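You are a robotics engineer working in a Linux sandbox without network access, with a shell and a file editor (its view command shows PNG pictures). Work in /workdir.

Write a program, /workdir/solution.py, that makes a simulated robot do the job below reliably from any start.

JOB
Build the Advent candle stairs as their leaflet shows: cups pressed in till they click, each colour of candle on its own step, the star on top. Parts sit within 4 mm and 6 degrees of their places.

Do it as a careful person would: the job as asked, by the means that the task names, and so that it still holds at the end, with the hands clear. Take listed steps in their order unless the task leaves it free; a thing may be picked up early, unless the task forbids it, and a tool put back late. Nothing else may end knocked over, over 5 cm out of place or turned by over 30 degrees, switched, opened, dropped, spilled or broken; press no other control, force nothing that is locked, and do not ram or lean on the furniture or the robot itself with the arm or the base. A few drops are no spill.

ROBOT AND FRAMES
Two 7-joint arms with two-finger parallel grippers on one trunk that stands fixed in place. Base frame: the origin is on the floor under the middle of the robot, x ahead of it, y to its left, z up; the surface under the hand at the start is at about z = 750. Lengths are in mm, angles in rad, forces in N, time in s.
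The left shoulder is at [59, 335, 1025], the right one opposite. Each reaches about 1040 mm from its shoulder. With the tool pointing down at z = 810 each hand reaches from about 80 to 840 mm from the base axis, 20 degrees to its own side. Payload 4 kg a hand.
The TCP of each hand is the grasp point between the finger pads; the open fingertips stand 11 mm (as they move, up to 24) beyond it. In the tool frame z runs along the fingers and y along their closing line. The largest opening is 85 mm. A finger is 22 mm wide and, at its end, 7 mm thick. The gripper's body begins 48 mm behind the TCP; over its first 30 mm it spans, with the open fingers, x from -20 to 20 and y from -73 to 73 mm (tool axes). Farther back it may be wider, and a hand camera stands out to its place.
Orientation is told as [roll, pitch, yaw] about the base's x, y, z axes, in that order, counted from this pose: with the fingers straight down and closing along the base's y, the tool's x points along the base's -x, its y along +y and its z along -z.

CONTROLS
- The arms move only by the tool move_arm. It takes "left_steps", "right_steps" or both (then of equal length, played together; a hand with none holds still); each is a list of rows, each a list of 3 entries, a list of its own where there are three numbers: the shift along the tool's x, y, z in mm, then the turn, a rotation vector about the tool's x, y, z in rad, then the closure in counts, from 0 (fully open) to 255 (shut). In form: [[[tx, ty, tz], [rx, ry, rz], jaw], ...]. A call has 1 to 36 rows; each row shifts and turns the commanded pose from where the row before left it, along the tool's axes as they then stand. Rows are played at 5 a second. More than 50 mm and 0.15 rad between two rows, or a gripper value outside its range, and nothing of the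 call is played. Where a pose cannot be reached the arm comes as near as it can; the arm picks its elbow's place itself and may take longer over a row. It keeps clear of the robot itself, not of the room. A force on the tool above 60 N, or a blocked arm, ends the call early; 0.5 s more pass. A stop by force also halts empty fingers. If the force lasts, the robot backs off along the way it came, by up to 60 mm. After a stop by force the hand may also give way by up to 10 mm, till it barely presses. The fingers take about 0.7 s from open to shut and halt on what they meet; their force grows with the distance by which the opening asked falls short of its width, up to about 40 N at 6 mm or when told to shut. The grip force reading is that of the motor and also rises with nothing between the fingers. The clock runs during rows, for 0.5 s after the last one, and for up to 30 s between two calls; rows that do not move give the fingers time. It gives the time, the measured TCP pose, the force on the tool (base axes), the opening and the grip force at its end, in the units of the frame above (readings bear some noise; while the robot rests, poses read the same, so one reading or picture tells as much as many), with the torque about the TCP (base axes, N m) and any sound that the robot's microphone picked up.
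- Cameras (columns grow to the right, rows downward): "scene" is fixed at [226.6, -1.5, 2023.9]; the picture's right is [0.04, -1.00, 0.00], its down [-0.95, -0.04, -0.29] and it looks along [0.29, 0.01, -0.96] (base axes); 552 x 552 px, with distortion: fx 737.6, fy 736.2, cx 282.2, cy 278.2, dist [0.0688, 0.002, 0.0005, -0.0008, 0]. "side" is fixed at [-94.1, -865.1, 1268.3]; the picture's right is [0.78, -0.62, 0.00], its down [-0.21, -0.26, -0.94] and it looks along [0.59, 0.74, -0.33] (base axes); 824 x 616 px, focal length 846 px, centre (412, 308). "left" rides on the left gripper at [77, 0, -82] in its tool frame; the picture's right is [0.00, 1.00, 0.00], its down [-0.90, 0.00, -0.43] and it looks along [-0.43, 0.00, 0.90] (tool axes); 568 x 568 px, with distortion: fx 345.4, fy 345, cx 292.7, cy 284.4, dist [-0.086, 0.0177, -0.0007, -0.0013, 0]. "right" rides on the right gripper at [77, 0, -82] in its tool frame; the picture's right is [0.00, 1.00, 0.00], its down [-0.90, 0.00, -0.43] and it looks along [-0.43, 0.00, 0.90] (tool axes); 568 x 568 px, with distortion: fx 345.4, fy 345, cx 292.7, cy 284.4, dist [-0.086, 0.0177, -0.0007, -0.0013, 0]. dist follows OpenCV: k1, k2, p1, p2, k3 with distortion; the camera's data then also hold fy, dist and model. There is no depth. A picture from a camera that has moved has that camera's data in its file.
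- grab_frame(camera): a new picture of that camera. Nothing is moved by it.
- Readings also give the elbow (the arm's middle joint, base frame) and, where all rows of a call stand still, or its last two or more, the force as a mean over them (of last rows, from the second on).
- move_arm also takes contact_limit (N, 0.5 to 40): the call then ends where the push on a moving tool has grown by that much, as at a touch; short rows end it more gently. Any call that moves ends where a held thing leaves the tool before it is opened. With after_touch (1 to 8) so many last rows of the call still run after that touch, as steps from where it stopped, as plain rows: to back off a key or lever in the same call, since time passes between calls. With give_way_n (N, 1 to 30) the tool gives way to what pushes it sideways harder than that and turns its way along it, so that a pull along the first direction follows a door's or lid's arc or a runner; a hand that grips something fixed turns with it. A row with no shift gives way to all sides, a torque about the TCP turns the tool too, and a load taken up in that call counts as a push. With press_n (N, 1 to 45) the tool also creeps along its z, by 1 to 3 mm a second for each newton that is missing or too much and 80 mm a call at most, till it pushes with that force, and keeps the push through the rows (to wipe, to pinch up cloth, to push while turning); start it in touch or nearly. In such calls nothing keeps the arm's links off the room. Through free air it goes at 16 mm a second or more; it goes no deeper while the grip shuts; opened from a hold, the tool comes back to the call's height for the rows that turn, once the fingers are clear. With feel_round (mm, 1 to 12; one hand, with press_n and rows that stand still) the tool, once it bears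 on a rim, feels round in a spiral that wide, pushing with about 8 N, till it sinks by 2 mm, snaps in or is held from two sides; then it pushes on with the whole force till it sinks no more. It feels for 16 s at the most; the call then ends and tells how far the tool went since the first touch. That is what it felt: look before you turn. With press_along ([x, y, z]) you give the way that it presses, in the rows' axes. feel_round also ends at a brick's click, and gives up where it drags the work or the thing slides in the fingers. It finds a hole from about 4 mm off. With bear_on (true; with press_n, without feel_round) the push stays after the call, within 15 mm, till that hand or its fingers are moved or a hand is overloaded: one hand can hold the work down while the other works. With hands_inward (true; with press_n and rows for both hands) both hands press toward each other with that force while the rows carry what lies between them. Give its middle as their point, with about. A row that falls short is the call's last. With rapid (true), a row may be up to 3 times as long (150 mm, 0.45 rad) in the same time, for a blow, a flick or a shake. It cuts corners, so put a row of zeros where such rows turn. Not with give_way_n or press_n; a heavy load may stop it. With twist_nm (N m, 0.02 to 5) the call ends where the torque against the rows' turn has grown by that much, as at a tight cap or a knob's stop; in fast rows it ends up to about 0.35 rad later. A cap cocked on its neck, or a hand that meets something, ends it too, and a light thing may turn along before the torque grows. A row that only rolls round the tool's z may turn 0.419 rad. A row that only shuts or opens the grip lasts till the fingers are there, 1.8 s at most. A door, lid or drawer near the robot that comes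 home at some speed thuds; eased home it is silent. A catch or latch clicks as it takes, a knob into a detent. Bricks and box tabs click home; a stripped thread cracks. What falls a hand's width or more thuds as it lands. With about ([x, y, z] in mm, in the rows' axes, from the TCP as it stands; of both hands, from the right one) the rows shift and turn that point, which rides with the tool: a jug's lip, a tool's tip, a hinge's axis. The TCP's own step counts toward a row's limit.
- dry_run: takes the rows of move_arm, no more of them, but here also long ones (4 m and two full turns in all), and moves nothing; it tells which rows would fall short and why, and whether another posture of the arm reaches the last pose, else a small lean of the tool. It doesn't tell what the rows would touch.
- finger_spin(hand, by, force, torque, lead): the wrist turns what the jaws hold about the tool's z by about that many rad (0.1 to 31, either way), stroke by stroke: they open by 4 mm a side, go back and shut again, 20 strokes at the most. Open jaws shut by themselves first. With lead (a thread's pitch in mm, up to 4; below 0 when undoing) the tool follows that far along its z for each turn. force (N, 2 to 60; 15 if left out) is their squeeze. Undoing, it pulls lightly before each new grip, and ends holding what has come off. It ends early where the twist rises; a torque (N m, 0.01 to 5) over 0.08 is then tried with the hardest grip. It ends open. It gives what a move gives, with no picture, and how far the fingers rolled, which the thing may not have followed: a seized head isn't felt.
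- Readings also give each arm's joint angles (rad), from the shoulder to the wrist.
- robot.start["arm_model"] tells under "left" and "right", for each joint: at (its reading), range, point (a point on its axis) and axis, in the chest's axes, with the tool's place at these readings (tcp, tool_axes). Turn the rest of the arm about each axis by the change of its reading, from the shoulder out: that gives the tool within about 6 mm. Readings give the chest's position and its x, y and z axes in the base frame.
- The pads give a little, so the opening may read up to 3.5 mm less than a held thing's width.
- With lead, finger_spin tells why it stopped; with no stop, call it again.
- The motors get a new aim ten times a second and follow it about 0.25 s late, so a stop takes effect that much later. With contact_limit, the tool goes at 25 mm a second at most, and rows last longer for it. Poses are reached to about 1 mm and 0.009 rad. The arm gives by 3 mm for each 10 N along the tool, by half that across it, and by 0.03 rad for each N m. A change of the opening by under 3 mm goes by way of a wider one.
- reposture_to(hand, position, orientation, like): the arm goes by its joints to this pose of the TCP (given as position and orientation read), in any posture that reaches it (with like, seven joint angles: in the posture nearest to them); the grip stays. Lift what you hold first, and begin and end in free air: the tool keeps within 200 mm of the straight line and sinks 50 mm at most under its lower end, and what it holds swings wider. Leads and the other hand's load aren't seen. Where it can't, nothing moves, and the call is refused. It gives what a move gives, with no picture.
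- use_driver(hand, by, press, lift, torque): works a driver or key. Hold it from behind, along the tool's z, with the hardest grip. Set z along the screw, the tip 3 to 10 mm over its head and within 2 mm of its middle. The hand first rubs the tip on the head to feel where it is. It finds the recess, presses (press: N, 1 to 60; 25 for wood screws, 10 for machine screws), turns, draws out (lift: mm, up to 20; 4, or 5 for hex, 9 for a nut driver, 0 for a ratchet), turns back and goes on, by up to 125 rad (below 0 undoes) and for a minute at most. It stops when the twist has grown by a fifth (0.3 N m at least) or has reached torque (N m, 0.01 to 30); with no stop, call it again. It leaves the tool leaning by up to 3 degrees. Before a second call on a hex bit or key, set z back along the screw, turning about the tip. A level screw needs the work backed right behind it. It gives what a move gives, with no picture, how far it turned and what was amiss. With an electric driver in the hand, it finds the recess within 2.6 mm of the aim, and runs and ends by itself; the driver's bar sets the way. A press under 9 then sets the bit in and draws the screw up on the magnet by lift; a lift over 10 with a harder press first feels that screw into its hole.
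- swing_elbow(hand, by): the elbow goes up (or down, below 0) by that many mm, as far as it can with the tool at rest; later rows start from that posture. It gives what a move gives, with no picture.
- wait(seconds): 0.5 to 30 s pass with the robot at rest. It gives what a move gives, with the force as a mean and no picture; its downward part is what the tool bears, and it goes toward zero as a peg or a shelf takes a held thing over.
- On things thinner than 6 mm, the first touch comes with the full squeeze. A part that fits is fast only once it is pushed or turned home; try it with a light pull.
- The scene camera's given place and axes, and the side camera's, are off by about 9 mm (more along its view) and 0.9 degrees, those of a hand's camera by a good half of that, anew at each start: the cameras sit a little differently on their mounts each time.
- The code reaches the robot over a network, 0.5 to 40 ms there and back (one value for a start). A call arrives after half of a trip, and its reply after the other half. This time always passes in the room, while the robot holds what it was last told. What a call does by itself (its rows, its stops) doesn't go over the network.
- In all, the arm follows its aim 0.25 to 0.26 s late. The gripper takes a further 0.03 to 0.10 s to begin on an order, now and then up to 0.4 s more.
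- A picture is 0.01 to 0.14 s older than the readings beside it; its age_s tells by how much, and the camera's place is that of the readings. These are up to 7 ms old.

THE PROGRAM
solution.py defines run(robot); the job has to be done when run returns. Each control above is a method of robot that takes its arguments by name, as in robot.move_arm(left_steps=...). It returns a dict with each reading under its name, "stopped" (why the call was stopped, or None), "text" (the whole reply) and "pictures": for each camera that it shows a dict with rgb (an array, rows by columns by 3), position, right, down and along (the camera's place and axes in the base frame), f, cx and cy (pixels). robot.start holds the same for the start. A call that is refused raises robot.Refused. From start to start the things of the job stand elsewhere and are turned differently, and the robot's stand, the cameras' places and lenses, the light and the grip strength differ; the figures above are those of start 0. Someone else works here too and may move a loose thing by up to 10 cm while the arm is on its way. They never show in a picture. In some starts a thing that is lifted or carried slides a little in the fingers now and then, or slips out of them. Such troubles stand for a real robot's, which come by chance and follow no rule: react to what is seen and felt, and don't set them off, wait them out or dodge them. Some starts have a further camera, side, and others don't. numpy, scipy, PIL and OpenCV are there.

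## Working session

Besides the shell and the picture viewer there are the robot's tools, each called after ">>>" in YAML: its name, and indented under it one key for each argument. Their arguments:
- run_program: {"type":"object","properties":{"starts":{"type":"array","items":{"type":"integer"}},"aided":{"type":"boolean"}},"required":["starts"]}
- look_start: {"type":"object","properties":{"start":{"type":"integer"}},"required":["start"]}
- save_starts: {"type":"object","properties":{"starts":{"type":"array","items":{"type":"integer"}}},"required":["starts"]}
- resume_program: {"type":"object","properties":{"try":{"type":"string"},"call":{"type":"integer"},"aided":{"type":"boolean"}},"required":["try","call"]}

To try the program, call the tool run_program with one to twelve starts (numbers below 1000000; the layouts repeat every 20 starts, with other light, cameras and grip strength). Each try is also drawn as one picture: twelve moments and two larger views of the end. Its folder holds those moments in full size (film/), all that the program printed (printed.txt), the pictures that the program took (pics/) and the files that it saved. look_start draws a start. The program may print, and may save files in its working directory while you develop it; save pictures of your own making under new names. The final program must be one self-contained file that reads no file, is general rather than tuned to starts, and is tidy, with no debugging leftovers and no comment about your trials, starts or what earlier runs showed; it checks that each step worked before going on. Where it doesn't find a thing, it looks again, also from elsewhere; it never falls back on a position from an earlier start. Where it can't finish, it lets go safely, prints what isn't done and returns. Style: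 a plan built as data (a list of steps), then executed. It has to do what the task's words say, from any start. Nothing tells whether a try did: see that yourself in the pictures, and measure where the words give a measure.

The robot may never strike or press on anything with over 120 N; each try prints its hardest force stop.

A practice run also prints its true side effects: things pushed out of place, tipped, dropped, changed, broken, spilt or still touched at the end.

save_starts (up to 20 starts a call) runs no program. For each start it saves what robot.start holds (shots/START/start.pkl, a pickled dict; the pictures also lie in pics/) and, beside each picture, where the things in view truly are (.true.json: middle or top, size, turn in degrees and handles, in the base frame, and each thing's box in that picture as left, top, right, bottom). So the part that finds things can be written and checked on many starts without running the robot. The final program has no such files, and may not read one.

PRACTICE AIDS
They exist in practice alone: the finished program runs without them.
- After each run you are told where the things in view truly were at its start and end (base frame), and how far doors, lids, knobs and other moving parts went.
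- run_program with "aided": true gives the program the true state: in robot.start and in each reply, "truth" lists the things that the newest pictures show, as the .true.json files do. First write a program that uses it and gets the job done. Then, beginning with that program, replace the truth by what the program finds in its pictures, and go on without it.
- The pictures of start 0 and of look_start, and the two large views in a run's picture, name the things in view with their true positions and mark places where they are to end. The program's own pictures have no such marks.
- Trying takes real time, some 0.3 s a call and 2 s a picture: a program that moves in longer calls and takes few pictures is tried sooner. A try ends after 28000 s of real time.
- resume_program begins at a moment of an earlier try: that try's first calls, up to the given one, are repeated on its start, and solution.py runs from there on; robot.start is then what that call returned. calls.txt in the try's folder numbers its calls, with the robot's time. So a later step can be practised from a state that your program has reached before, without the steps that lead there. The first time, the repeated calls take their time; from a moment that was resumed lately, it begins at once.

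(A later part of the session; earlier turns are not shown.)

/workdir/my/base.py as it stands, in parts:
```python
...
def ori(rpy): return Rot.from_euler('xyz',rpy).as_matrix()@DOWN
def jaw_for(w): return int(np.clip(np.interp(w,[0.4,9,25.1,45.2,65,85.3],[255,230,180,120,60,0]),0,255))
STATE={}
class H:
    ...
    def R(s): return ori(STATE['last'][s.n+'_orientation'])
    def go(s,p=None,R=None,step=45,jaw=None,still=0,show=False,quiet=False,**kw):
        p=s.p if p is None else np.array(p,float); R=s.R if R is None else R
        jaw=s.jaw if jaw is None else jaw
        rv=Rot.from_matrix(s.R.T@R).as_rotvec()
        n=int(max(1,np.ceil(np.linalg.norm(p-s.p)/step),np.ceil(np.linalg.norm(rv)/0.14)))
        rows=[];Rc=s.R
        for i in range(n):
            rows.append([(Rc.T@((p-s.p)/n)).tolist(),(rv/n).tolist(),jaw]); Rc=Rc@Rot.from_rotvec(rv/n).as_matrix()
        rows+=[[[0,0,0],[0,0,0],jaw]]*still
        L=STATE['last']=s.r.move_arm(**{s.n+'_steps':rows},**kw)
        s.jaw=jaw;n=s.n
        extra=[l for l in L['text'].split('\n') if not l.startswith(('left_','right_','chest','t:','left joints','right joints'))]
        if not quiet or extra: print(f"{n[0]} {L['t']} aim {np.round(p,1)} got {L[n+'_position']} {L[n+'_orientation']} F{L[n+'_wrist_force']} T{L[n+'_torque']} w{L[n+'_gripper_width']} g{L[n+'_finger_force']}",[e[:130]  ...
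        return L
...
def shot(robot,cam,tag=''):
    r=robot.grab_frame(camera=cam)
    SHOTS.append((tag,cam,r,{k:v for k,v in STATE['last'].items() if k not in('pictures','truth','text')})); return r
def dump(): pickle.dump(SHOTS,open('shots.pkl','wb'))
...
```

View /workdir/my/t.png

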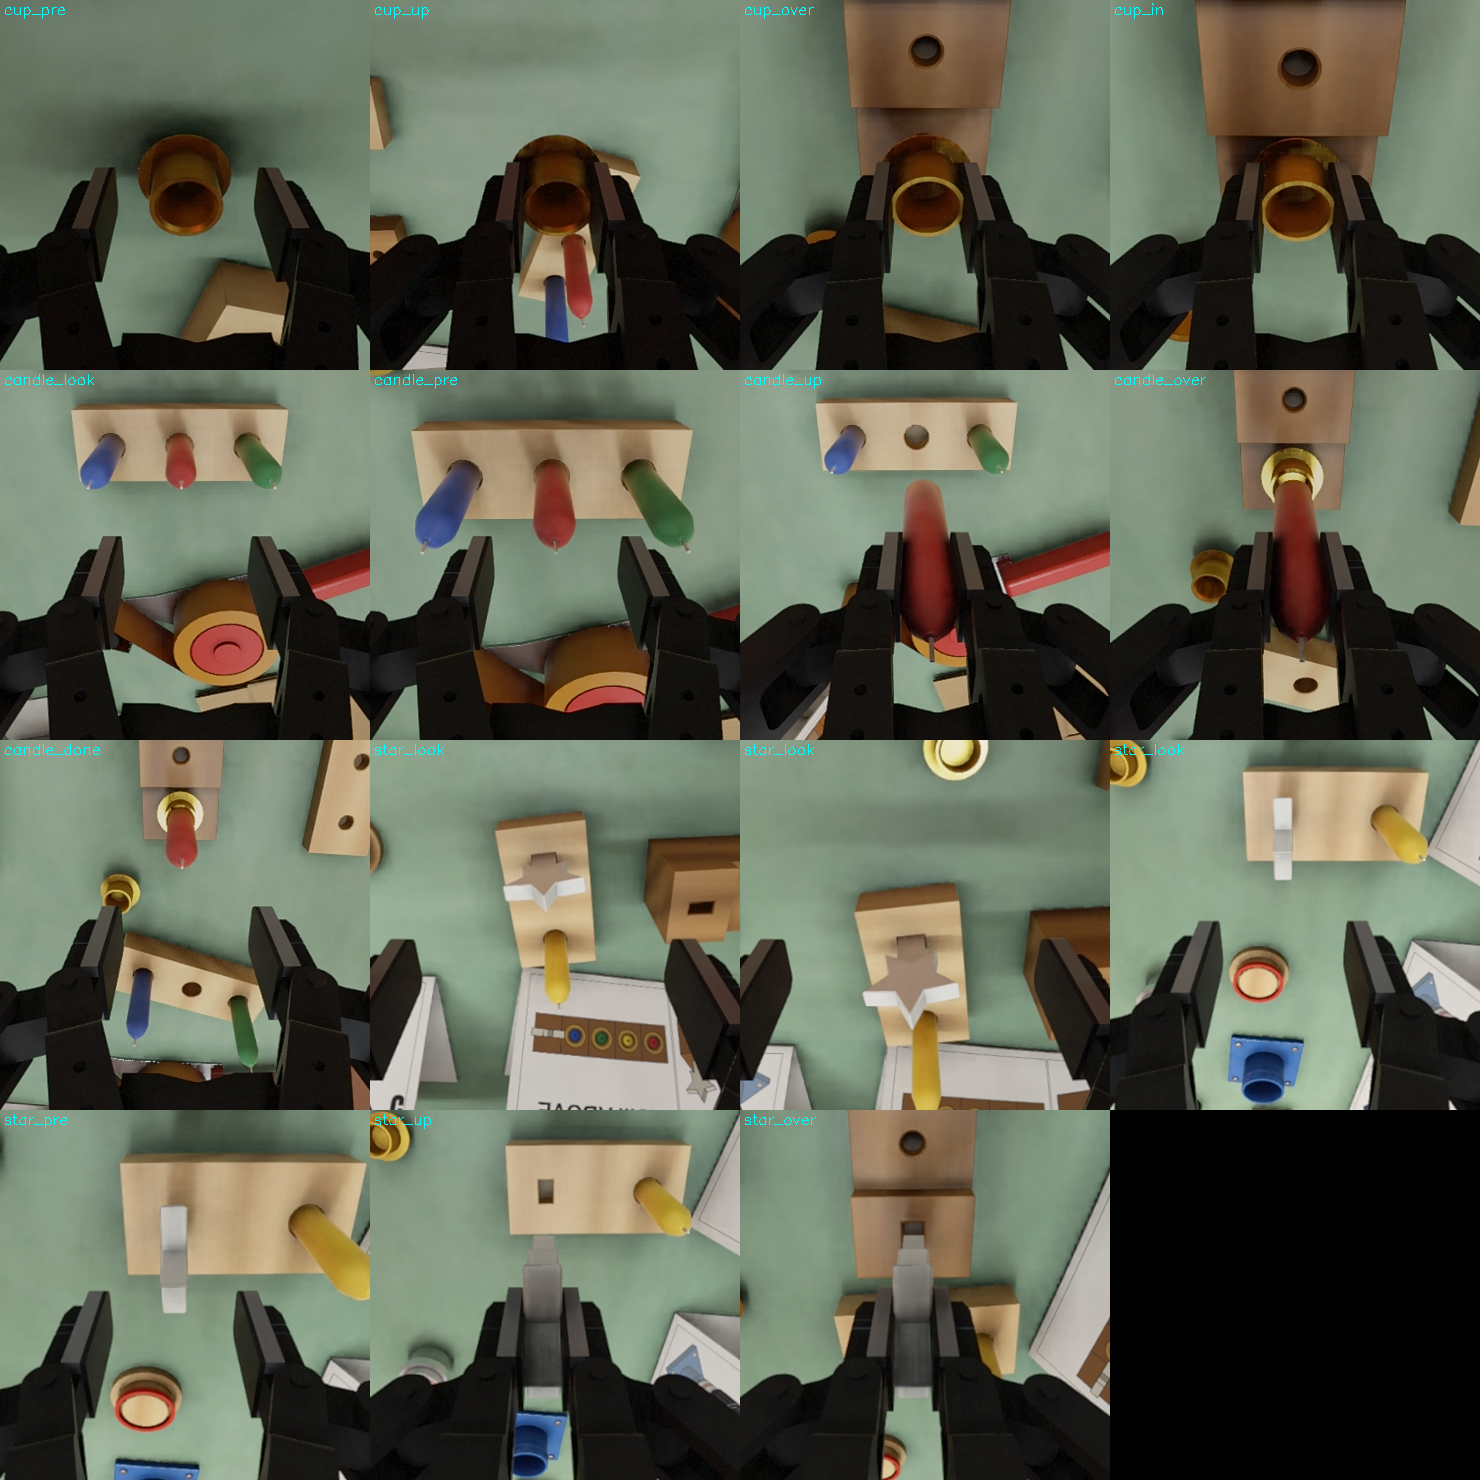

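```bash
cd /workdir; cat > my/t.py <<'E'
import pickle,cv2,numpy as np,sys
sys.path.insert(0,'my')
from base import *
np.set_printoptions(precision=4,suppress=True,linewidth=150)
S=pickle.load(open('runs/003_start0/shots.pkl','rb'))
O=[];Q=[]
for tag,cam,r,L in S:
    if cam=='side': continue
    p=r['pictures'][cam]; R=ori(L[cam+'_orientation']); C=np.c_[p['right'],p['down'],p['along']]
    O.append(R.T@(p['position']-L[cam+'_position'])); Q.append(Rot.from_matrix(R.T@C).as_rotvec())
O=np.array(O);Q=np.array(Q)
print(O.mean(0),O.std(0),Q.mean(0),Q.std(0)); print(Rot.from_rotvec(Q.mean(0)).as_matrix())
print(O[:8])
O=[]
for s in range(20):
    st=pickle.load(open(f'shots/{s}/start.pkl','rb'))
    for cam in('left','right'):
        p=st['pictures'][cam]; R=ori(st[cam+'_orientation']); C=np.c_[p['right'],p['down'],p['along']]
        O.append(np.r_[R.T@(p['position']-st[cam+'_position']),(R.T@C)[:,2],p['f'],p['cx'],p['cy'],p['dist'][:2]])
O=np.array(O);print(O.mean(0),O.std(0))
ims=[]
for tag,cam,r,L in S:
    if tag=='star_look' and len(ims)==0 and abs(L['right_position'][0]-520)<5: ims.append(r['pictures'][cam]['rgb'][300:460,220:380])
    if tag=='cup_up' and cam=='left': cu=r['pictures'][cam]['rgb'][260:420,225:385]
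    if tag=='candle_pre': cp=r['pictures'][cam]['rgb'][200:360,225:385]
    if tag=='cup_over': co=r['pictures'][cam]['rgb'][160:320,225:385]
    if tag=='end': e=r['pictures'][cam]['rgb']; 
ims+=[cu,cp,co,e[270:430,330:490],e[290:450,420:580]]
ims=[cv2.resize((255*(i/255.)**.7).astype(np.uint8),None,fx=3,fy=3,interpolation=cv2.INTER_NEAREST) for i in ims]
cv2.imwrite('my/t.png',np.vstack([np.hstack(ims[:3]),np.hstack(ims[3:])])[...,::-1])
E
python3 my/t.py
```

```text
[ 76.846   -0.2967 -81.2258] [0.2949 0.287  0.1458] [-0.3493 -0.3487  1.5417] [0.0007 0.001  0.0006]
[[ 0.0009 -0.9026 -0.4305]
 [ 1.      0.0007  0.0006]
 [-0.0002 -0.4305  0.9026]]
[[ 76.6072  -0.3583 -81.1028]
 [ 76.6072  -0.3583 -81.1028]
 [ 76.3051   0.1032 -81.3013]
 [ 77.5899  -0.4485 -80.9687]
 [ 77.0324  -0.4022 -81.2159]
 [ 77.0772  -0.5931 -81.2441]
 [ 76.6774  -0.6088 -81.2693]
 [ 76.9093  -0.9078 -81.0447]]
[ 76.9503  -0.0743 -81.1773  -0.4302   0.0003   0.9027 345.4    292.7    284.4     -0.086    0.0177] [0.3384 0.3508 0.3908 0.0009 0.0008 0.0004 0.     0.     0.     0.     0.    ]
```

View /workdir/my/t.png

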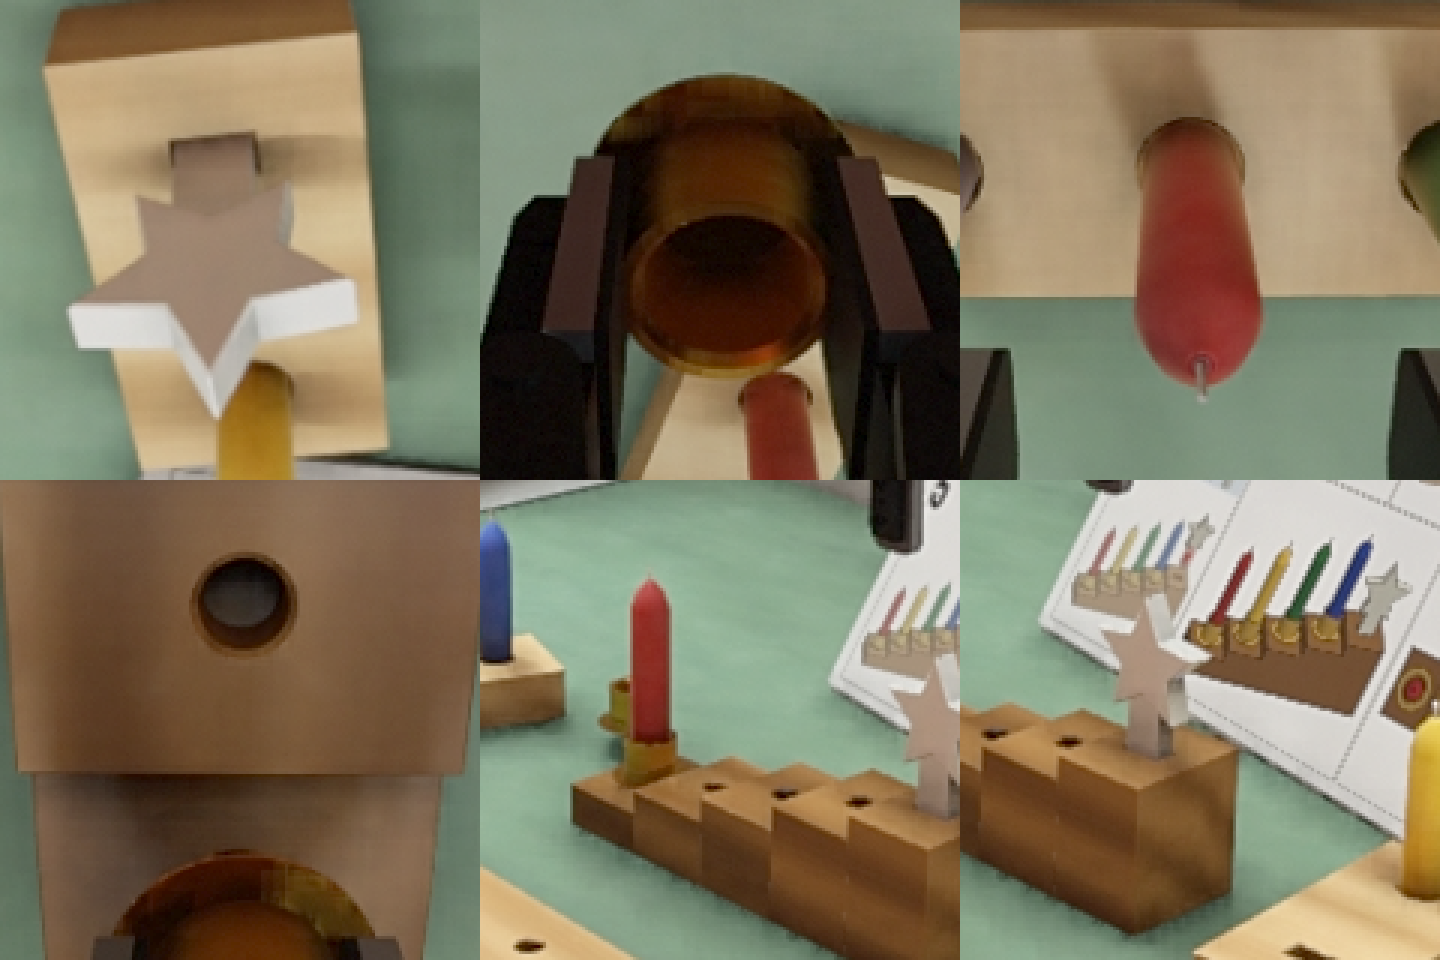

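```bash
cd /workdir; cat my/base.py > solution.py; cat >> solution.py <<'E'
import itertools
SH={'left':np.array([59,335,1025.]),'right':np.array([59,-335,1025.])}
def Z(p,z): return np.array([p[0],p[1],z],float)
def run(robot):
    Hs={'left':H(robot,'left'),'right':H(robot,'right')}
    sg={'left':1,'right':-1}
    seen={}
    def note(r,where):
        for t in r['truth']:
            same=[k for k in seen if k[0]==t['name']]
            c=np.array(t['centre'])
            n={'candle cup':4,'advent candle':4}.get(t['name'],1)
            if t['name'] not in('candle cup','advent candle','wooden star','stepped holder','candle block','star block','cup block'): continue
            d=[np.linalg.norm(np.array(seen[k]['centre'])-c) for k in same]
            if d and min(d)<4: continue
            if len(same)<n: seen[(t['name'],len(same))]=t; continue
            if where: print('  CHANGE',where,t['name'],t['centre'],t['yaw'],t['tilt'],'t',STATE['last']['t'])
    note(robot.start,None)
    def park(n): Hs[n].go([360,sg[n]*400,1100],ori([0,0,sg[n]*0.5]),quiet=True)
    for p in ([400,230,1120],[520,150,1100]):
        for n in Hs: Hs[n].go([p[0],sg[n]*p[1],p[2]],ori([0,0,0]),quiet=True,still=1)
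        for n in Hs: note(shot(robot,n,'survey'),'survey')
    hold=seen[('stepped holder',0)]
    c=Z(hold['centre'],0); hy=np.radians(hold['yaw']); u=np.array([np.cos(hy),np.sin(hy),0])
    park('right')
    for n in Hs:
        for yaw,off,z in((0,[-10,60],980),(1.0,[-50,70],930),(2.0,[-60,70],950)):
            Hs[n].go([c[0]+off[0],c[1]+sg[n]*off[1],z],ori([0,0,sg[n]*yaw]),quiet=True,still=1); note(shot(robot,n,'cal'),'cal')
        Hs[n].go(Z(Hs[n].p,1020),quiet=True); park(n)
    note(shot(robot,'scene','scene'),'scene')
    def reach(n,p): return np.linalg.norm(p+[0,0,309.5]-SH[n])
    step=lambda i,z: c+u*48*(i-2)+[0,0,z]
    cups=[k for k in seen if k[0]=='candle cup' and seen[k]['tilt']<5]
    cups.sort(key=lambda k:np.dot(seen[k]['centre'],u))
    cand=[k for k in seen if k[0]=='advent candle']; cand.sort(key=lambda k:np.dot(seen[k]['centre'],u))
    jobs=[(k,i,790,774+12*i+28,40) for i,k in enumerate(cups)]+[(k,i,835,778+12*i+77,40) for i,k in enumerate(cand[:len(cups)])]+[(('wooden star',0),4,838,880,30)]
    cur=None
    for k,i,zg,zp,w in jobs:
        t=seen[k]; p=Z(t['centre'],zg); q=step(i,zp)
        n=min(Hs,key=lambda n:max(reach(n,Z(p,zg+70)),reach(n,Z(q,zp+30))))
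        if max(reach(n,Z(p,zg+70)),reach(n,Z(q,zp+30)))>725: print('skip',k); continue
        if cur not in(None,n): park(cur)
        cur=n;h=Hs[n]
        fold=lambda a:(a-sg[n]*np.pi/2+np.pi/2)%np.pi-np.pi/2+sg[n]*np.pi/2
        yp=fold(hy)
        yg=fold(np.radians(t['yaw'])) if k[0]!='candle cup' else sg[n]*0.8
        if k[0]=='wooden star' and n=='left': pass
        zc=880 if k[0]=='candle cup' else 985
        h.go(Z(p,960),ori([0,0,yg]),jaw=jaw_for(w),quiet=True)
        h.go(Z(p,zg+50),ori([0,0,yg]),quiet=True)
        r=shot(robot,n,'pre '+k[0]); note(r,'pre')
        tt=min([x for x in r['truth'] if x['name']==k[0]],key=lambda x:np.linalg.norm(np.array(x['centre'][:2])-p[:2]),default=None)
        if tt is None or np.linalg.norm(np.array(tt['centre'][:2])-p[:2])>3: print('MOVED',k,p,tt); h.go(Z(p,985),quiet=True); continue
        h.go(p+[0,0,25],ori([0,0,yg]),quiet=True);h.go(p,ori([0,0,yg]),quiet=True,contact_limit=5)
        r=h.go(jaw=255,still=2,quiet=True)
        def rel(r):
            x=min([x for x in r['truth'] if x['name']==k[0]],key=lambda x:np.linalg.norm(np.array(x['centre'])-h.p))
            return np.round(h.R.T@(np.array(x['centre'])-h.p),0).tolist(),x['tilt'],x['centre']
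        a=rel(r); g=(r[n+'_gripper_width'],r[n+'_finger_force'])
        lost=False
        for nm,pp,yy in(('lift',Z(p,zc),yg),('carry',Z(q,zc),yp),('lower',Z(q,zp+26),yp)):
            r=h.go(pp,ori([0,0,yy]),quiet=True)
            if r[n+'_gripper_width']<8 or r['stopped']:
                print('LOST in',nm,k,h.p,'from',p,'w',r[n+'_gripper_width'],rel(r)); robot.wait(seconds=3); r=shot(robot,n,'lost'); print('   ends',rel(r)); r=shot(robot,'scene','lost'); print('   ends',rel(r)); lost=True;break
        if lost: h.go(Z(h.p,985),jaw=0,quiet=True); continue
        r=shot(robot,n,'held '+k[0]); b=rel(r)
        print(k,n,'grip',g,a[:2],'->',b[:2],'SLID' if np.linalg.norm(np.array(a[0])-b[0])>2 or abs(a[1]-b[1])>2 else '')
        off=Z(q,0)-Z(b[2],0)
        h.go(h.p+off+[0,0,-2],ori([0,0,yp]),quiet=True)
        r=h.go(h.p+[0,0,-45],quiet=True,step=3,contact_limit=20 if k[0]=='candle cup' else 8)
        print('    end',rel(r), r[n+'_wrist_force'])
        r=h.go(jaw=jaw_for(w),still=2,quiet=True); 
        x=min([x for x in r['truth'] if x['name']==k[0]],key=lambda x:np.linalg.norm(np.array(x['centre'])-h.p)); seen[k]=x
        h.go(Z(h.p,985),quiet=True)
    note(shot(robot,'scene','end'),'end')
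    dump()
E
sed -i 's/if not quiet or extra:/extra=[e for e in extra if "as much as was asked" not in e and e!="heard: snap"]\n        if not quiet or extra:/' solution.py
```

```text
(no output)
```

>>> run_program:
  starts: [1,2,3,4,5,6]
  aided: true

```text
start 1: the program ran to its end; ended at 207 s after 156 calls; force stops 0; side effects: none; picture: runs/004_start1/film.png
truly, at the start (base frame, mm): stepped holder middle [618.0, 80.0, 786.0], turned 96.0 degrees; advent candle middle [493.0, 331.0, 808.0], turned 77.0 degrees; advent candle middle [618.0, -110.0, 808.0], turned 109.0 degrees; advent candle middle [439.0, 344.0, 808.0], turned 77.0 degrees; advent candle middle [546.0, 318.0, 808.0], turned 77.0 degrees; wooden star middle [542.0, -136.0, 808.0], turned -71.0 degrees; candle cup middle [372.0, -185.0, 768.0], turned -121.0 degrees; candle cup middle [344.0, 22.0, 768.0], turned -32.0 degrees; candle cup middle [512.0, 126.0, 768.0], turned -79.0 degrees; candle cup middle [538.0, -241.0, 768.0], turned 117.0 degrees; candle block middle [493.0, 331.0, 765.0], turned -103.0 degrees; star block middle [580.0, -123.0, 765.0], turned -71.0 degrees; mould seal middle [540.0, -340.0, 770.0], turned 90.0 degrees; cup block middle [410.0, 70.0, 761.0], turned -90.0 degrees; lower mould half middle [440.0, -380.0, 770.0], turned 90.0 degrees; seal rest middle [540.0, -340.0, 761.0], turned 90.0 degrees
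truly, at the end (base frame, mm): stepped holder middle [618.0, 80.0, 786.0], turned 96.0 degrees; advent candle middle [618.0, 80.0, 852.0], turned 101.0 degrees; advent candle middle [629.0, -15.0, 828.0], turned 96.0 degrees; advent candle middle [613.0, 128.0, 864.0], turned 96.0 degrees; advent candle middle [623.0, 32.0, 840.0], turned 96.0 degrees; wooden star middle [608.0, 175.0, 850.0], turned -84.0 degrees; candle cup middle [623.0, 32.0, 792.0], turned -70.0 degrees; candle cup middle [618.0, 80.0, 804.0], turned 19.0 degrees; candle cup middle [613.0, 128.0, 816.0], turned -31.0 degrees; candle cup middle [628.0, -15.0, 780.0], turned 79.0 degrees; candle stairs leaflet middle [792.0, 100.0, 883.0], turned -88.0 degrees; candle block middle [493.0, 331.0, 765.0], turned -103.0 degrees; cup block middle [410.0, 70.0, 761.0], turned -90.0 degrees; lower mould half middle [440.0, -380.0, 770.0], turned 90.0 degrees; upper mould half middle [420.0, -500.0, 774.0], turned 90.0 degrees; star block middle [579.0, -122.0, 765.0], turned -72.0 degrees
('candle cup', 3) right grip (25.1, 41.8) ([1.0, 0.0, 22.0], 0) -> ([2.0, 0.0, 22.0], 0) 
    end ([0.0, -1.0, 22.0], 0, [627.0, -16.0, 780.0]) [-0.2, -1.7, 1.0]
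('candle cup', 0) left grip (25.1, 42.3) ([0.0, 1.0, 22.0], 0) -> ([0.0, -0.0, 22.0], 0) 
    end ([1.0, 0.0, 22.0], 0, [623.0, 32.0, 792.0]) [0.3, 0.0, 0.8]
('candle cup', 1) left grip (25.2, 42.8) ([1.0, -1.0, 22.0], 0) -> ([0.0, 0.0, 22.0], 0) 
    end ([1.0, 0.0, 22.0], 0, [618.0, 80.0, 804.0]) [-0.1, -0.1, 0.2]
('candle cup', 2) left grip (25.8, 43.1) ([-1.0, -0.0, 22.0], 0) -> ([-1.0, 1.0, 22.0], 0) 
    end ([-1.0, -0.0, 22.0], 0, [613.0, 128.0, 816.0]) [-2.7, -1.1, 1.4]
('advent candle', 1) right grip (20.1, 42.8) ([1.0, 0.0, 25.0], 0) -> ([1.0, -0.0, 25.0], 1) 
    end ([2.0, -0.0, 25.0], 1, [628.0, -15.0, 828.0]) [-1.1, -0.3, 0.2]
('advent candle', 3) left grip (19.7, 42.2) ([1.0, -0.0, 26.0], 0) -> ([1.0, 0.0, 26.0], 1) 
    end ([0.0, 0.0, 26.0], 1, [622.0, 32.0, 840.0]) [2.3, 1.6, 1.1]
('advent candle', 0) left grip (20.2, 42.8) ([0.0, -0.0, 26.0], 1) -> ([0.0, 0.0, 26.0], 1) 
    end ([1.0, 0.0, 25.0], 0, [618.0, 78.0, 870.0]) [1.0, 0.6, -0.4]
('advent candle', 2) left grip (20.0, 42.4) ([2.0, -0.0, 29.0], 0) -> ([1.0, 0.0, 28.0], 1) 
    end ([2.0, -1.0, 28.0], 0, [613.0, 128.0, 864.0]) [0.4, -0.1, 0.8]
('wooden star', 0) left grip (12.0, 43.2) ([-1.0, 0.0, 30.0], 1) -> ([-1.0, 0.0, 30.0], 1) 
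    end ([-1.0, -0.0, 30.0], 0, [608.0, 175.0, 850.0]) [0.0, 0.5, 1.0]

start 2: the program ran to its end; ended at 190 s after 153 calls; force stops 0; side effects: none; picture: runs/004_start2/film.png
truly, at the start (base frame, mm): stepped holder middle [531.0, -183.0, 786.0], turned -90.0 degrees; advent candle middle [381.0, 122.0, 808.0], turned 84.0 degrees; advent candle middle [397.0, -259.0, 808.0], turned 114.0 degrees; advent candle middle [326.0, 128.0, 808.0], turned 84.0 degrees; advent candle middle [436.0, 117.0, 808.0], turned 84.0 degrees; wooden star middle [324.0, -291.0, 808.0], turned -66.0 degrees; candle cup middle [452.0, -95.0, 768.0], turned 46.0 degrees; candle cup middle [465.0, -3.0, 768.0], turned 130.0 degrees; candle cup middle [244.0, -2.0, 768.0], turned -59.0 degrees; candle cup middle [417.0, -166.0, 768.0], turned -35.0 degrees; candle block middle [381.0, 122.0, 765.0], turned -96.0 degrees; cup block middle [310.0, -80.0, 761.0], turned -90.0 degrees; star block middle [361.0, -275.0, 765.0], turned -66.0 degrees; mould seal middle [440.0, -490.0, 770.0], turned 90.0 degrees; candle stairs leaflet middle [695.0, -5.0, 883.0], turned -85.0 degrees; seal rest middle [440.0, -490.0, 761.0], turned 90.0 degrees
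truly, at the end (base frame, mm): stepped holder middle [531.0, -184.0, 786.0], turned -90.0 degrees; advent candle middle [418.0, 59.0, 760.0], turned -75.0 degrees; advent candle middle [531.0, -231.0, 864.0], turned 90.0 degrees; advent candle middle [530.0, -88.0, 828.0], turned 74.0 degrees; advent candle middle [531.0, -184.0, 852.0], turned 102.0 degrees; wooden star middle [531.0, -280.0, 850.0], turned -90.0 degrees; candle cup middle [531.0, -184.0, 804.0], turned 2.0 degrees; candle cup middle [531.0, -136.0, 792.0], turned 86.0 degrees; candle cup middle [531.0, -88.0, 780.0], turned -104.0 degrees; candle cup middle [531.0, -232.0, 816.0], turned -77.0 degrees; star block middle [362.0, -274.0, 765.0], turned -66.0 degrees; mould seal middle [440.0, -490.0, 770.0], turned 90.0 degrees; seal rest middle [440.0, -490.0, 761.0], turned 90.0 degrees; red tape gun middle [408.0, 387.0, 779.0], turned 5.0 degrees; candle stairs leaflet middle [695.0, -5.0, 883.0], turned -85.0 degrees; cup block middle [310.0, -80.0, 761.0], turned -90.0 degrees
truly, parts that move: brown carton right wall turns from 90 (shut) to 0 (open) degrees: 2 at the start, 2 to 2 on the way, 2 at the end; brown carton right bottom flap turns from 90 (shut) to 0 (open) degrees: -0 at the start, -0 to -0 on the way, -0 at the end; brown carton back wall turns from 90 (shut) to 0 (open) degrees: 178 at the start, 178 to 178 on the way, 178 at the end
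('candle cup', 2) right grip (25.1, 32.3) ([1.0, 0.0, 23.0], 1) -> ([1.0, -1.0, 22.0], 1) 
    end ([0.0, 0.0, 22.0], 0, [532.0, -88.0, 780.0]) [-0.9, 1.0, -0.7]
('candle cup', 1) right grip (26.1, 32.5) ([-1.0, -1.0, 22.0], 0) -> ([-1.0, -0.0, 22.0], 0) 
    end ([-1.0, 0.0, 22.0], 0, [531.0, -136.0, 792.0]) [0.3, 1.3, -0.2]
('candle cup', 0) right grip (26.3, 33.2) ([2.0, 1.0, 22.0], 0) -> ([2.0, -0.0, 23.0], 0) 
    end ([1.0, -0.0, 22.0], 1, [531.0, -184.0, 804.0]) [-3.2, 0.6, 2.5]
('candle cup', 3) right grip (25.3, 32.9) ([1.0, -0.0, 23.0], 0) -> ([1.0, -1.0, 23.0], 0) 
    end ([1.0, -0.0, 23.0], 1, [531.0, -231.0, 816.0]) [-0.8, -2.8, 1.0]
('advent candle', 2) right grip (19.9, 32.6) ([-1.0, -0.0, 28.0], 1) -> ([-1.0, -1.0, 28.0], 1) 
    end ([-1.0, -0.0, 27.0], 0, [530.0, -88.0, 828.0]) [0.0, -0.3, -0.1]
('advent candle', 0) right grip (20.2, 32.9) ([-2.0, 1.0, 27.0], 0) -> ([-1.0, -0.0, 26.0], 0) 
    end ([-2.0, 1.0, 26.0], 0, [533.0, -133.0, 860.0]) [-0.6, -0.2, 0.8]
  CHANGE pre advent candle [418.0, 59.0, 760.0] -75.0 90 t 139.7
('advent candle', 3) right grip (19.8, 33.1) ([1.0, 1.0, 28.0], 0) -> ([1.0, 0.0, 28.0], 0) 
    end ([0.0, 0.0, 28.0], 0, [531.0, -184.0, 852.0]) [0.4, -0.1, 0.2]
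  CHANGE pre advent candle [418.0, 59.0, 760.0] -75.0 90 t 158.9
('advent candle', 1) right grip (20.0, 32.6) ([-0.0, -1.0, 27.0], 0) -> ([-0.0, -0.0, 27.0], 0) 
    end ([-1.0, 0.0, 26.0], 0, [531.0, -232.0, 864.0]) [-0.4, -0.5, 0.8]
  CHANGE pre advent candle [418.0, 59.0, 760.0] -75.0 90 t 176.2
('wooden star', 0) right grip (12.0, 33.5) ([-0.0, -0.0, 30.0], 0) -> ([-1.0, 0.0, 31.0], 1) 
    end ([-1.0, 0.0, 30.0], 1, [532.0, -280.0, 865.0]) [-0.3, 0.4, 0.1]
  CHANGE end advent candle [418.0, 59.0, 760.0] -75.0 90 t 189.5

start 3: the program ran to its end; ended at 190 s after 146 calls; force stops 0; side effects: none; picture: runs/004_start3/film.png
truly, at the start (base frame, mm): stepped holder middle [483.0, 88.0, 786.0], turned -84.0 degrees; advent candle middle [367.0, 274.0, 808.0], turned 98.0 degrees; advent candle middle [484.0, -127.0, 808.0], turned 96.0 degrees; advent candle middle [312.0, 266.0, 808.0], turned 98.0 degrees; advent candle middle [421.0, 282.0, 808.0], turned 98.0 degrees; wooden star middle [404.0, -135.0, 808.0], turned -84.0 degrees; candle cup middle [290.0, 135.0, 768.0], turned -20.0 degrees; candle cup middle [466.0, -261.0, 768.0], turned -25.0 degrees; candle cup middle [584.0, -66.0, 768.0], turned 172.0 degrees; candle cup middle [569.0, 73.0, 768.0], turned -15.0 degrees; candle block middle [367.0, 274.0, 765.0], turned -82.0 degrees; star block middle [444.0, -131.0, 765.0], turned -84.0 degrees; cup block middle [360.0, 70.0, 761.0], turned -90.0 degrees; red tape gun middle [458.0, 537.0, 779.0], turned 5.0 degrees; mould seal middle [490.0, -340.0, 770.0], turned 90.0 degrees; seal rest middle [490.0, -340.0, 761.0], turned 90.0 degrees
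truly, at the end (base frame, mm): stepped holder middle [483.0, 88.0, 786.0], turned -84.0 degrees; advent candle middle [478.0, 136.0, 840.0], turned 110.0 degrees; advent candle middle [489.0, 40.0, 864.0], turned 109.0 degrees; advent candle middle [483.0, 88.0, 852.0], turned 97.0 degrees; advent candle middle [473.0, 184.0, 828.0], turned 96.0 degrees; wooden star middle [490.0, -192.0, 756.0], turned 104.0 degrees; candle cup middle [473.0, 183.0, 780.0], turned 29.0 degrees; candle cup middle [488.0, 40.0, 816.0], turned -67.0 degrees; candle cup middle [483.0, 88.0, 804.0], turned 139.0 degrees; candle cup middle [478.0, 136.0, 792.0], turned 36.0 degrees; star block middle [445.0, -131.0, 765.0], turned -84.0 degrees; cup block middle [360.0, 70.0, 761.0], turned -90.0 degrees; mould seal middle [490.0, -340.0, 770.0], turned 90.0 degrees; seal rest middle [490.0, -340.0, 761.0], turned 90.0 degrees; lower mould half middle [390.0, -380.0, 770.0], turned 90.0 degrees; candle block middle [367.0, 274.0, 765.0], turned -82.0 degrees
('candle cup', 0) left grip (25.5, 24.6) ([-2.0, -0.0, 23.0], 0) -> ([-1.0, 0.0, 22.0], 0) 
    end ([-1.0, -0.0, 22.0], 0, [473.0, 183.0, 780.0]) [-1.5, -2.5, 1.3]
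('candle cup', 3) left grip (26.1, 24.4) ([1.0, 0.0, 22.0], 0) -> ([1.0, 0.0, 22.0], 0) 
    end ([1.0, -0.0, 22.0], 0, [479.0, 136.0, 792.0]) [-0.6, 0.1, 0.9]
('candle cup', 2) right grip (25.5, 24.9) ([0.0, 0.0, 22.0], 0) -> ([-1.0, 0.0, 22.0], 0) 
    end ([0.0, -0.0, 22.0], 0, [483.0, 88.0, 804.0]) [2.1, 0.8, -0.6]
('candle cup', 1) right grip (25.5, 24.8) ([1.0, -0.0, 22.0], 0) -> ([0.0, -0.0, 22.0], 0) 
    end ([0.0, -0.0, 22.0], 0, [488.0, 40.0, 816.0]) [0.7, -1.2, -0.2]
  CHANGE pre wooden star [490.0, -192.0, 756.0] 104.0 90 t 114.4
('advent candle', 3) left grip (19.6, 24.7) ([0.0, 0.0, 28.0], 0) -> ([0.0, 0.0, 28.0], 1) 
    end ([0.0, 0.0, 28.0], 0, [473.0, 184.0, 828.0]) [-1.1, -0.8, 0.8]
  CHANGE pre wooden star [490.0, -192.0, 756.0] 104.0 90 t 130.8
('advent candle', 0) left grip (19.9, 24.4) ([1.0, -0.0, 26.0], 0) -> ([1.0, -0.0, 28.0], 0) 
    end ([1.0, -0.0, 28.0], 1, [479.0, 136.0, 840.0]) [-3.3, -1.0, 1.6]
  CHANGE pre wooden star [490.0, -192.0, 756.0] 104.0 90 t 149.0
('advent candle', 2) left grip (19.9, 24.6) ([1.0, 0.0, 29.0], 0) -> ([1.0, -0.0, 29.0], 0) 
    end ([1.0, -0.0, 29.0], 0, [483.0, 88.0, 852.0]) [1.5, 0.5, 0.7]
  CHANGE pre wooden star [490.0, -192.0, 756.0] 104.0 90 t 170.4
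('advent candle', 1) right grip (19.4, 24.3) ([0.0, -0.0, 28.0], 0) -> ([1.0, 0.0, 28.0], 0) 
    end ([0.0, 0.0, 28.0], 1, [489.0, 39.0, 864.0]) [-1.1, 1.2, 1.1]
  CHANGE pre wooden star [490.0, -192.0, 756.0] 104.0 90 t 188.8
MOVED ('wooden star', 0) [ 404. -135.  838.] {'name': 'wooden star', 'centre': [490.0, -192.0, 756.0], 'size': [57.0, 12.0, 88.0], 'yaw': 104.0, 'tilt': 90, 'foot_top_z': [750.0, 762.0]}
  CHANGE end wooden star [490.0, -192.0, 756.0] 104.0 90 t 190.2

start 4: the program ran to its end; ended at 195 s after 153 calls; force stops 0; side effects: none; picture: runs/004_start4/film.png
truly, at the start (base frame, mm): stepped holder middle [524.0, -3.0, 786.0], turned -118.0 degrees; advent candle middle [350.0, 186.0, 808.0], turned 90.0 degrees; advent candle middle [587.0, -271.0, 808.0], turned 123.0 degrees; advent candle middle [295.0, 186.0, 808.0], turned 90.0 degrees; advent candle middle [405.0, 186.0, 808.0], turned 90.0 degrees; wooden star middle [520.0, -315.0, 808.0], turned -57.0 degrees; candle cup middle [460.0, 299.0, 768.0], turned -54.0 degrees; candle cup middle [304.0, -299.0, 768.0], turned 118.0 degrees; candle cup middle [294.0, -69.0, 768.0], turned -44.0 degrees; candle cup middle [341.0, -221.0, 768.0], turned 170.0 degrees; star block middle [554.0, -293.0, 765.0], turned -57.0 degrees; mould seal middle [490.0, -440.0, 770.0], turned 90.0 degrees; seal rest middle [490.0, -440.0, 761.0], turned 90.0 degrees; candle block middle [350.0, 186.0, 765.0], turned -90.0 degrees; cup block middle [360.0, -30.0, 761.0], turned -90.0 degrees; lower mould half middle [390.0, -480.0, 770.0], turned 90.0 degrees
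truly, at the end (base frame, mm): stepped holder middle [524.0, -3.0, 786.0], turned -118.0 degrees; advent candle middle [547.0, 39.0, 840.0], turned 62.0 degrees; advent candle middle [502.0, -45.0, 864.0], turned 62.0 degrees; advent candle middle [525.0, -5.0, 848.0], turned 48.0 degrees; advent candle middle [569.0, 81.0, 828.0], turned 62.0 degrees; wooden star middle [479.0, -88.0, 850.0], turned -118.0 degrees; candle cup middle [569.0, 81.0, 780.0], turned -41.0 degrees; candle cup middle [502.0, -46.0, 816.0], turned 46.0 degrees; candle cup middle [547.0, 39.0, 792.0], turned -21.0 degrees; candle cup middle [345.0, -208.0, 766.0], turned 172.0 degrees; cup block middle [360.0, -30.0, 761.0], turned -90.0 degrees; star block middle [553.0, -294.0, 765.0], turned -57.0 degrees; candle stairs leaflet middle [775.0, 7.0, 883.0], turned -85.0 degrees; red tape gun middle [458.0, 437.0, 779.0], turned 5.0 degrees; candle block middle [350.0, 187.0, 765.0], turned -90.0 degrees; mould seal middle [490.0, -440.0, 770.0], turned 90.0 degrees
truly, parts that move: brown carton right bottom flap turns from 90 (shut) to 0 (open) degrees: -0 at the start, -0 to -0 on the way, -0 at the end; brown carton right wall turns from 90 (shut) to 0 (open) degrees: 2 at the start, 2 to 2 on the way, 2 at the end; brown carton right top flap turns from 90 (shut) to 0 (open) degrees: -0 at the start, -0 to -0 on the way, -0 at the end
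('candle cup', 0) left grip (25.5, 27.4) ([-2.0, -0.0, 22.0], 0) -> ([-2.0, 0.0, 22.0], 0) 
    end ([-2.0, -0.0, 22.0], 0, [569.0, 82.0, 780.0]) [0.7, -1.2, 0.9]
('candle cup', 2) left grip (25.9, 27.9) ([-0.0, -0.0, 22.0], 0) -> ([-1.0, 0.0, 22.0], 0) 
    end ([-0.0, -0.0, 22.0], 0, [547.0, 39.0, 792.0]) [-0.5, 0.1, 1.4]
LOST in lift ('candle cup', 3) [ 339.7 -220.9  881.8] from [ 341. -221.  790.] w 5.4 ([5.0, 10.0, 115.0], 38, [344.0, -210.0, 767.0])
   ends ([6.0, 12.0, 116.0], 47, [345.0, -208.0, 766.0])
   ends ([6.0, 12.0, 116.0], 47, [345.0, -208.0, 766.0])
  CHANGE pre candle cup [345.0, -208.0, 766.0] 172.0 47 t 81.8
('candle cup', 1) right grip (25.2, 27.9) ([2.0, 0.0, 22.0], 0) -> ([2.0, 0.0, 22.0], 0) 
    end ([1.0, 0.0, 22.0], 0, [502.0, -46.0, 816.0]) [0.1, 1.8, 0.9]
  CHANGE pre candle cup [345.0, -208.0, 766.0] 172.0 47 t 104.0
('advent candle', 3) left grip (19.8, 27.6) ([3.0, 0.0, 27.0], 0) -> ([2.0, 1.0, 27.0], 0) 
    end ([2.0, -0.0, 27.0], 0, [569.0, 81.0, 828.0]) [-0.4, -0.1, -0.9]
  CHANGE pre candle cup [345.0, -208.0, 766.0] 172.0 47 t 120.9
('advent candle', 0) left grip (19.8, 27.7) ([0.0, 0.0, 28.0], 1) -> ([0.0, -0.0, 29.0], 1) 
    end ([-0.0, 0.0, 29.0], 1, [547.0, 40.0, 840.0]) [-0.1, -1.8, -0.1]
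  CHANGE pre candle cup [345.0, -208.0, 766.0] 172.0 47 t 142.7
('advent candle', 2) right grip (20.1, 28.0) ([2.0, 0.0, 26.0], 1) -> ([2.0, 0.0, 28.0], 1) 
    end ([2.0, -0.0, 27.0], 0, [525.0, -5.0, 848.0]) [0.0, 0.8, 0.3]
  CHANGE pre candle cup [345.0, -208.0, 766.0] 172.0 47 t 162.7
('advent candle', 1) right grip (19.9, 27.6) ([-1.0, 1.0, 25.0], 0) -> ([-1.0, 0.0, 25.0], 0) 
    end ([-1.0, -0.0, 26.0], 0, [502.0, -45.0, 864.0]) [0.2, -1.6, 0.4]
  CHANGE pre candle cup [345.0, -208.0, 766.0] 172.0 47 t 180.1
('wooden star', 0) right grip (11.7, 27.5) ([-1.0, 0.0, 31.0], 1) -> ([-1.0, -0.0, 31.0], 1) 
    end ([-0.0, -0.0, 31.0], 0, [479.0, -88.0, 850.0]) [0.0, 1.5, 1.2]
  CHANGE end candle cup [345.0, -208.0, 766.0] 172.0 47 t 195.1

start 5: the program ran to its end; ended at 163 s after 145 calls; force stops 0; side effects: none; picture: runs/004_start5/film.png
truly, at the start (base frame, mm): stepped holder middle [472.0, 111.0, 786.0], turned -103.0 degrees; advent candle middle [437.0, 322.0, 808.0], turned 114.0 degrees; advent candle middle [489.0, -156.0, 808.0], turned 117.0 degrees; advent candle middle [387.0, 299.0, 808.0], turned 114.0 degrees; advent candle middle [487.0, 344.0, 808.0], turned 114.0 degrees; wooden star middle [418.0, -192.0, 808.0], turned -63.0 degrees; candle cup middle [361.0, -21.0, 768.0], turned 32.0 degrees; candle cup middle [293.0, -121.0, 768.0], turned -43.0 degrees; candle cup middle [451.0, -62.0, 768.0], turned 159.0 degrees; candle cup middle [378.0, 188.0, 768.0], turned -98.0 degrees; star block middle [454.0, -174.0, 765.0], turned -63.0 degrees; candle block middle [437.0, 322.0, 765.0], turned -66.0 degrees; mould seal middle [440.0, -340.0, 770.0], turned 90.0 degrees; seal rest middle [440.0, -340.0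, 761.0], turned 90.0 degrees; candle stairs leaflet middle [673.0, 96.0, 883.0], turned -87.0 degrees; lower mould half middle [340.0, -380.0, 770.0], turned 90.0 degrees
truly, at the end (base frame, mm): stepped holder middle [472.0, 111.0, 786.0], turned -103.0 degrees; advent candle middle [483.0, 158.0, 836.0], turned 77.0 degrees; advent candle middle [463.0, 63.0, 860.0], turned 76.0 degrees; advent candle middle [473.0, 112.0, 848.0], turned 77.0 degrees; advent candle middle [494.0, 205.0, 828.0], turned 77.0 degrees; wooden star middle [451.0, 17.0, 850.0], turned -103.0 degrees; candle cup middle [361.0, -21.0, 768.0], turned 32.0 degrees; candle cup middle [293.0, -121.0, 768.0], turned -43.0 degrees; candle cup middle [451.0, -62.0, 768.0], turned 159.0 degrees; candle cup middle [493.0, 205.0, 780.0], turned -66.0 degrees; cup block middle [310.0, 70.0, 761.0], turned -90.0 degrees; candle stairs leaflet middle [673.0, 96.0, 883.0], turned -87.0 degrees; star block middle [453.0, -175.0, 765.0], turned -63.0 degrees; candle block middle [437.0, 322.0, 765.0], turned -66.0 degrees; red tape gun middle [408.0, 537.0, 779.0], turned 5.0 degrees; mould seal middle [440.0, -340.0, 770.0], turned 90.0 degrees
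0])
   ends ([54.0, 14.0, 212.0], 0, [361.0, -21.0, 768.0])
   ends ([54.0, 14.0, 212.0], 0, [361.0, -21.0, 768.0])
l 68.3 aim [ 293. -121.  960.] got [400.7, 19.4, 985.3] [-0.029, 0.021, 0.931] F[0.6, 0.0, 0.4] T[0.0, 0.01, 0.02] w40.2 g0.0 ['left hand out of reach, approached as far as the arm can: row 1 (row 1: joint 1 at its end (1 is at the shoulder); short by 45.0 m']
l 69.0 aim [ 293. -121.  840.] got [400.7, 19.2, 985.2] [-0.029, 0.021, 0.931] F[0.0, 0.2, -0.1] T[0.01, -0.03, 0.0] w40.2 g0.0 ['left hand out of reach, approached as far as the arm can: row 1 (row 1: joint 1 at its end (1 is at the shoulder); short by 37.0 m']
l 69.7 aim [ 293. -121.  815.] got [399.9, 18.5, 984.0] [-0.038, 0.021, 0.93] F[-0.8, 0.1, 0.1] T[0.01, 0.02, 0.02] w40.2 g0.1 ['left hand out of reach, approached as far as the arm can: row 1 (row 1: joint 1 at its end (1 is at the shoulder); short by 40.0 m']
l 70.4 aim [ 293. -121.  790.] got [400.7, 17.6, 983.2] [-0.038, 0.021, 0.93] F[-0.1, 0.9, -0.4] T[-0.03, 0.0, 0.01] w40.2 g0.0 ['left hand out of reach, approached as far as the arm can: row 1 (row 1: joint 1 at its end (1 is at the shoulder); short by 43.0 m']
l 72.7 aim [ 293. -121.  880.] got [399.9, 16.9, 983.2] [-0.038, 0.021, 0.93] F[0.8, 0.2, 0.2] T[-0.01, 0.01, -0.04] w0.1 g31.8 ['left hand out of reach, approached as far as the arm can: row 1 (row 1: joint 1 at its end (1 is at the shoulder); short by 40.0 m']
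LOST in lift ('candle cup', 1) [399.9  16.9 983.2] from [ 293. -121.  790.] w 0.1 ([49.0, 17.0, 216.0], 0, [361.0, -21.0, 768.0])
   ends ([49.0, 17.0, 216.0], 0, [361.0, -21.0, 768.0])
   ends ([49.0, 17.0, 216.0], 0, [361.0, -21.0, 768.0])
('advent candle', 3) left grip (20.0, 40.1) ([0.0, 0.0, 27.0], 0) -> ([-0.0, 0.0, 27.0], 0) 
    end ([-0.0, -0.0, 26.0], 0, [494.0, 205.0, 828.0]) [-1.5, 0.9, 0.8]
('advent candle', 0) left grip (20.0, 39.8) ([-0.0, -1.0, 27.0], 1) -> ([-0.0, -0.0, 27.0], 0) 
    end ([0.0, 0.0, 27.0], 1, [482.0, 157.0, 836.0]) [0.8, 0.0, -0.2]
('advent candle', 2) left grip (20.0, 39.8) ([-1.0, -0.0, 27.0], 0) -> ([-1.0, 0.0, 27.0], 1) 
    end ([-2.0, -0.0, 27.0], 0, [473.0, 112.0, 848.0]) [0.0, 0.5, 0.8]
('advent candle', 1) right grip (20.0, 39.4) ([-1.0, 1.0, 28.0], 1) -> ([-1.0, -0.0, 28.0], 0) 
    end ([-1.0, -0.0, 28.0], 1, [462.0, 63.0, 860.0]) [-0.9, -1.2, 0.6]
('wooden star', 0) right grip (11.9, 39.7) ([-0.0, -0.0, 29.0], 1) -> ([-0.0, -0.0, 29.0], 0) 
    end ([-0.0, 0.0, 29.0], 1, [451.0, 17.0, 850.0]) [1.5, 1.6, -0.2]

start 6: the program ran to its end; ended at 204 s after 156 calls; force stops 0; side effects: none; picture: runs/004_start6/film.png
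truly, at the start (base frame, mm): stepped holder middle [477.0, -14.0, 786.0], turned -93.0 degrees; advent candle middle [380.0, 221.0, 808.0], turned 72.0 degrees; advent candle middle [458.0, -296.0, 808.0], turned 71.0 degrees; advent candle middle [328.0, 238.0, 808.0], turned 72.0 degrees; advent candle middle [433.0, 204.0, 808.0], turned 72.0 degrees; wooden star middle [382.0, -270.0, 808.0], turned -109.0 degrees; candle cup middle [267.0, -186.0, 768.0], turned -91.0 degrees; candle cup middle [388.0, 124.0, 768.0], turned 142.0 degrees; candle cup middle [396.0, -12.0, 768.0], turned 99.0 degrees; candle cup middle [496.0, -190.0, 768.0], turned -175.0 degrees; star block middle [420.0, -283.0, 765.0], turned -109.0 degrees; candle block middle [380.0, 221.0, 765.0], turned -108.0 degrees; mould seal middle [440.0, -440.0, 770.0], turned 90.0 degrees; seal rest middle [440.0, -440.0, 761.0], turned 90.0 degrees; lower mould half middle [340.0, -480.0, 770.0], turned 90.0 degrees; cup block middle [310.0, -30.0, 761.0], turned -90.0 degrees
truly, at the end (base frame, mm): stepped holder middle [477.0, -14.0, 786.0], turned -93.0 degrees; advent candle middle [479.0, 34.0, 840.0], turned 87.0 degrees; advent candle middle [474.0, -62.0, 864.0], turned 86.0 degrees; advent candle middle [482.0, 82.0, 828.0], turned 87.0 degrees; advent candle middle [477.0, -15.0, 852.0], turned 101.0 degrees; wooden star middle [472.0, -110.0, 850.0], turned -93.0 degrees; candle cup middle [474.0, -62.0, 816.0], turned -138.0 degrees; candle cup middle [482.0, 82.0, 780.0], turned -174.0 degrees; candle cup middle [479.0, 34.0, 792.0], turned 139.0 degrees; candle cup middle [477.0, -14.0, 804.0], turned 134.0 degrees; star block middle [420.0, -283.0, 765.0], turned -109.0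 degrees; cup block middle [310.0, -30.0, 761.0], turned -90.0 degrees; candle stairs leaflet middle [713.0, -12.0, 883.0], turned -100.0 degrees; red tape gun middle [408.0, 437.0, 779.0], turned 5.0 degrees; candle block middle [381.0, 221.0, 765.0], turned -108.0 degrees; mould seal middle [440.0, -440.0, 770.0], turned 90.0 degrees
truly, parts that move: brown carton right wall turns from 90 (shut) to 0 (open) degrees: 2 at the start, 2 to 2 on the way, 2 at the end
('candle cup', 1) left grip (26.0, 32.4) ([-1.0, 0.0, 23.0], 1) -> ([-1.0, 1.0, 23.0], 1) 
    end ([-2.0, -0.0, 22.0], 0, [482.0, 82.0, 780.0]) [-1.2, -2.4, 0.6]
('candle cup', 2) left grip (25.5, 32.9) ([-1.0, 0.0, 23.0], 0) -> ([-0.0, 0.0, 23.0], 0) 
    end ([-1.0, 0.0, 22.0], 0, [479.0, 34.0, 792.0]) [-2.8, -0.4, 2.1]
('candle cup', 3) right grip (25.8, 32.0) ([-0.0, 0.0, 22.0], 0) -> ([-1.0, 0.0, 22.0], 0) 
    end ([-0.0, 1.0, 22.0], 0, [477.0, -14.0, 804.0]) [0.7, 1.3, 1.8]
('candle cup', 0) right grip (24.8, 33.0) ([0.0, -1.0, 22.0], 1) -> ([0.0, 0.0, 22.0], 0) 
    end ([0.0, 0.0, 22.0], 0, [474.0, -62.0, 816.0]) [0.7, -0.9, 1.1]
('advent candle', 2) left grip (20.0, 32.8) ([0.0, 1.0, 27.0], 0) -> ([0.0, 0.0, 27.0], 0) 
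    end ([0.0, -0.0, 27.0], 0, [482.0, 82.0, 828.0]) [-0.1, -0.5, 0.6]
('advent candle', 0) left grip (19.8, 32.6) ([-1.0, 0.0, 28.0], 0) -> ([-0.0, 0.0, 28.0], 0) 
    end ([-1.0, 0.0, 28.0], 0, [479.0, 34.0, 840.0]) [0.1, 1.0, 0.3]
('advent candle', 3) left grip (20.0, 33.1) ([1.0, 1.0, 26.0], 1) -> ([2.0, -0.0, 27.0], 0) 
    end ([2.0, -0.0, 27.0], 0, [477.0, -15.0, 852.0]) [0.0, -0.3, 0.1]
('advent candle', 1) right grip (20.1, 32.6) ([0.0, -0.0, 27.0], 0) -> ([-0.0, 0.0, 27.0], 0) 
    end ([1.0, 0.0, 27.0], 0, [474.0, -62.0, 864.0]) [1.0, 2.2, -0.6]
('wooden star', 0) right grip (11.8, 32.9) ([1.0, -0.0, 30.0], 0) -> ([0.0, -0.0, 38.0], 1) SLID
    end ([-0.0, -1.0, 39.0], 1, [473.0, -112.0, 865.0]) [-1.9, 0.1, 0.8]
```

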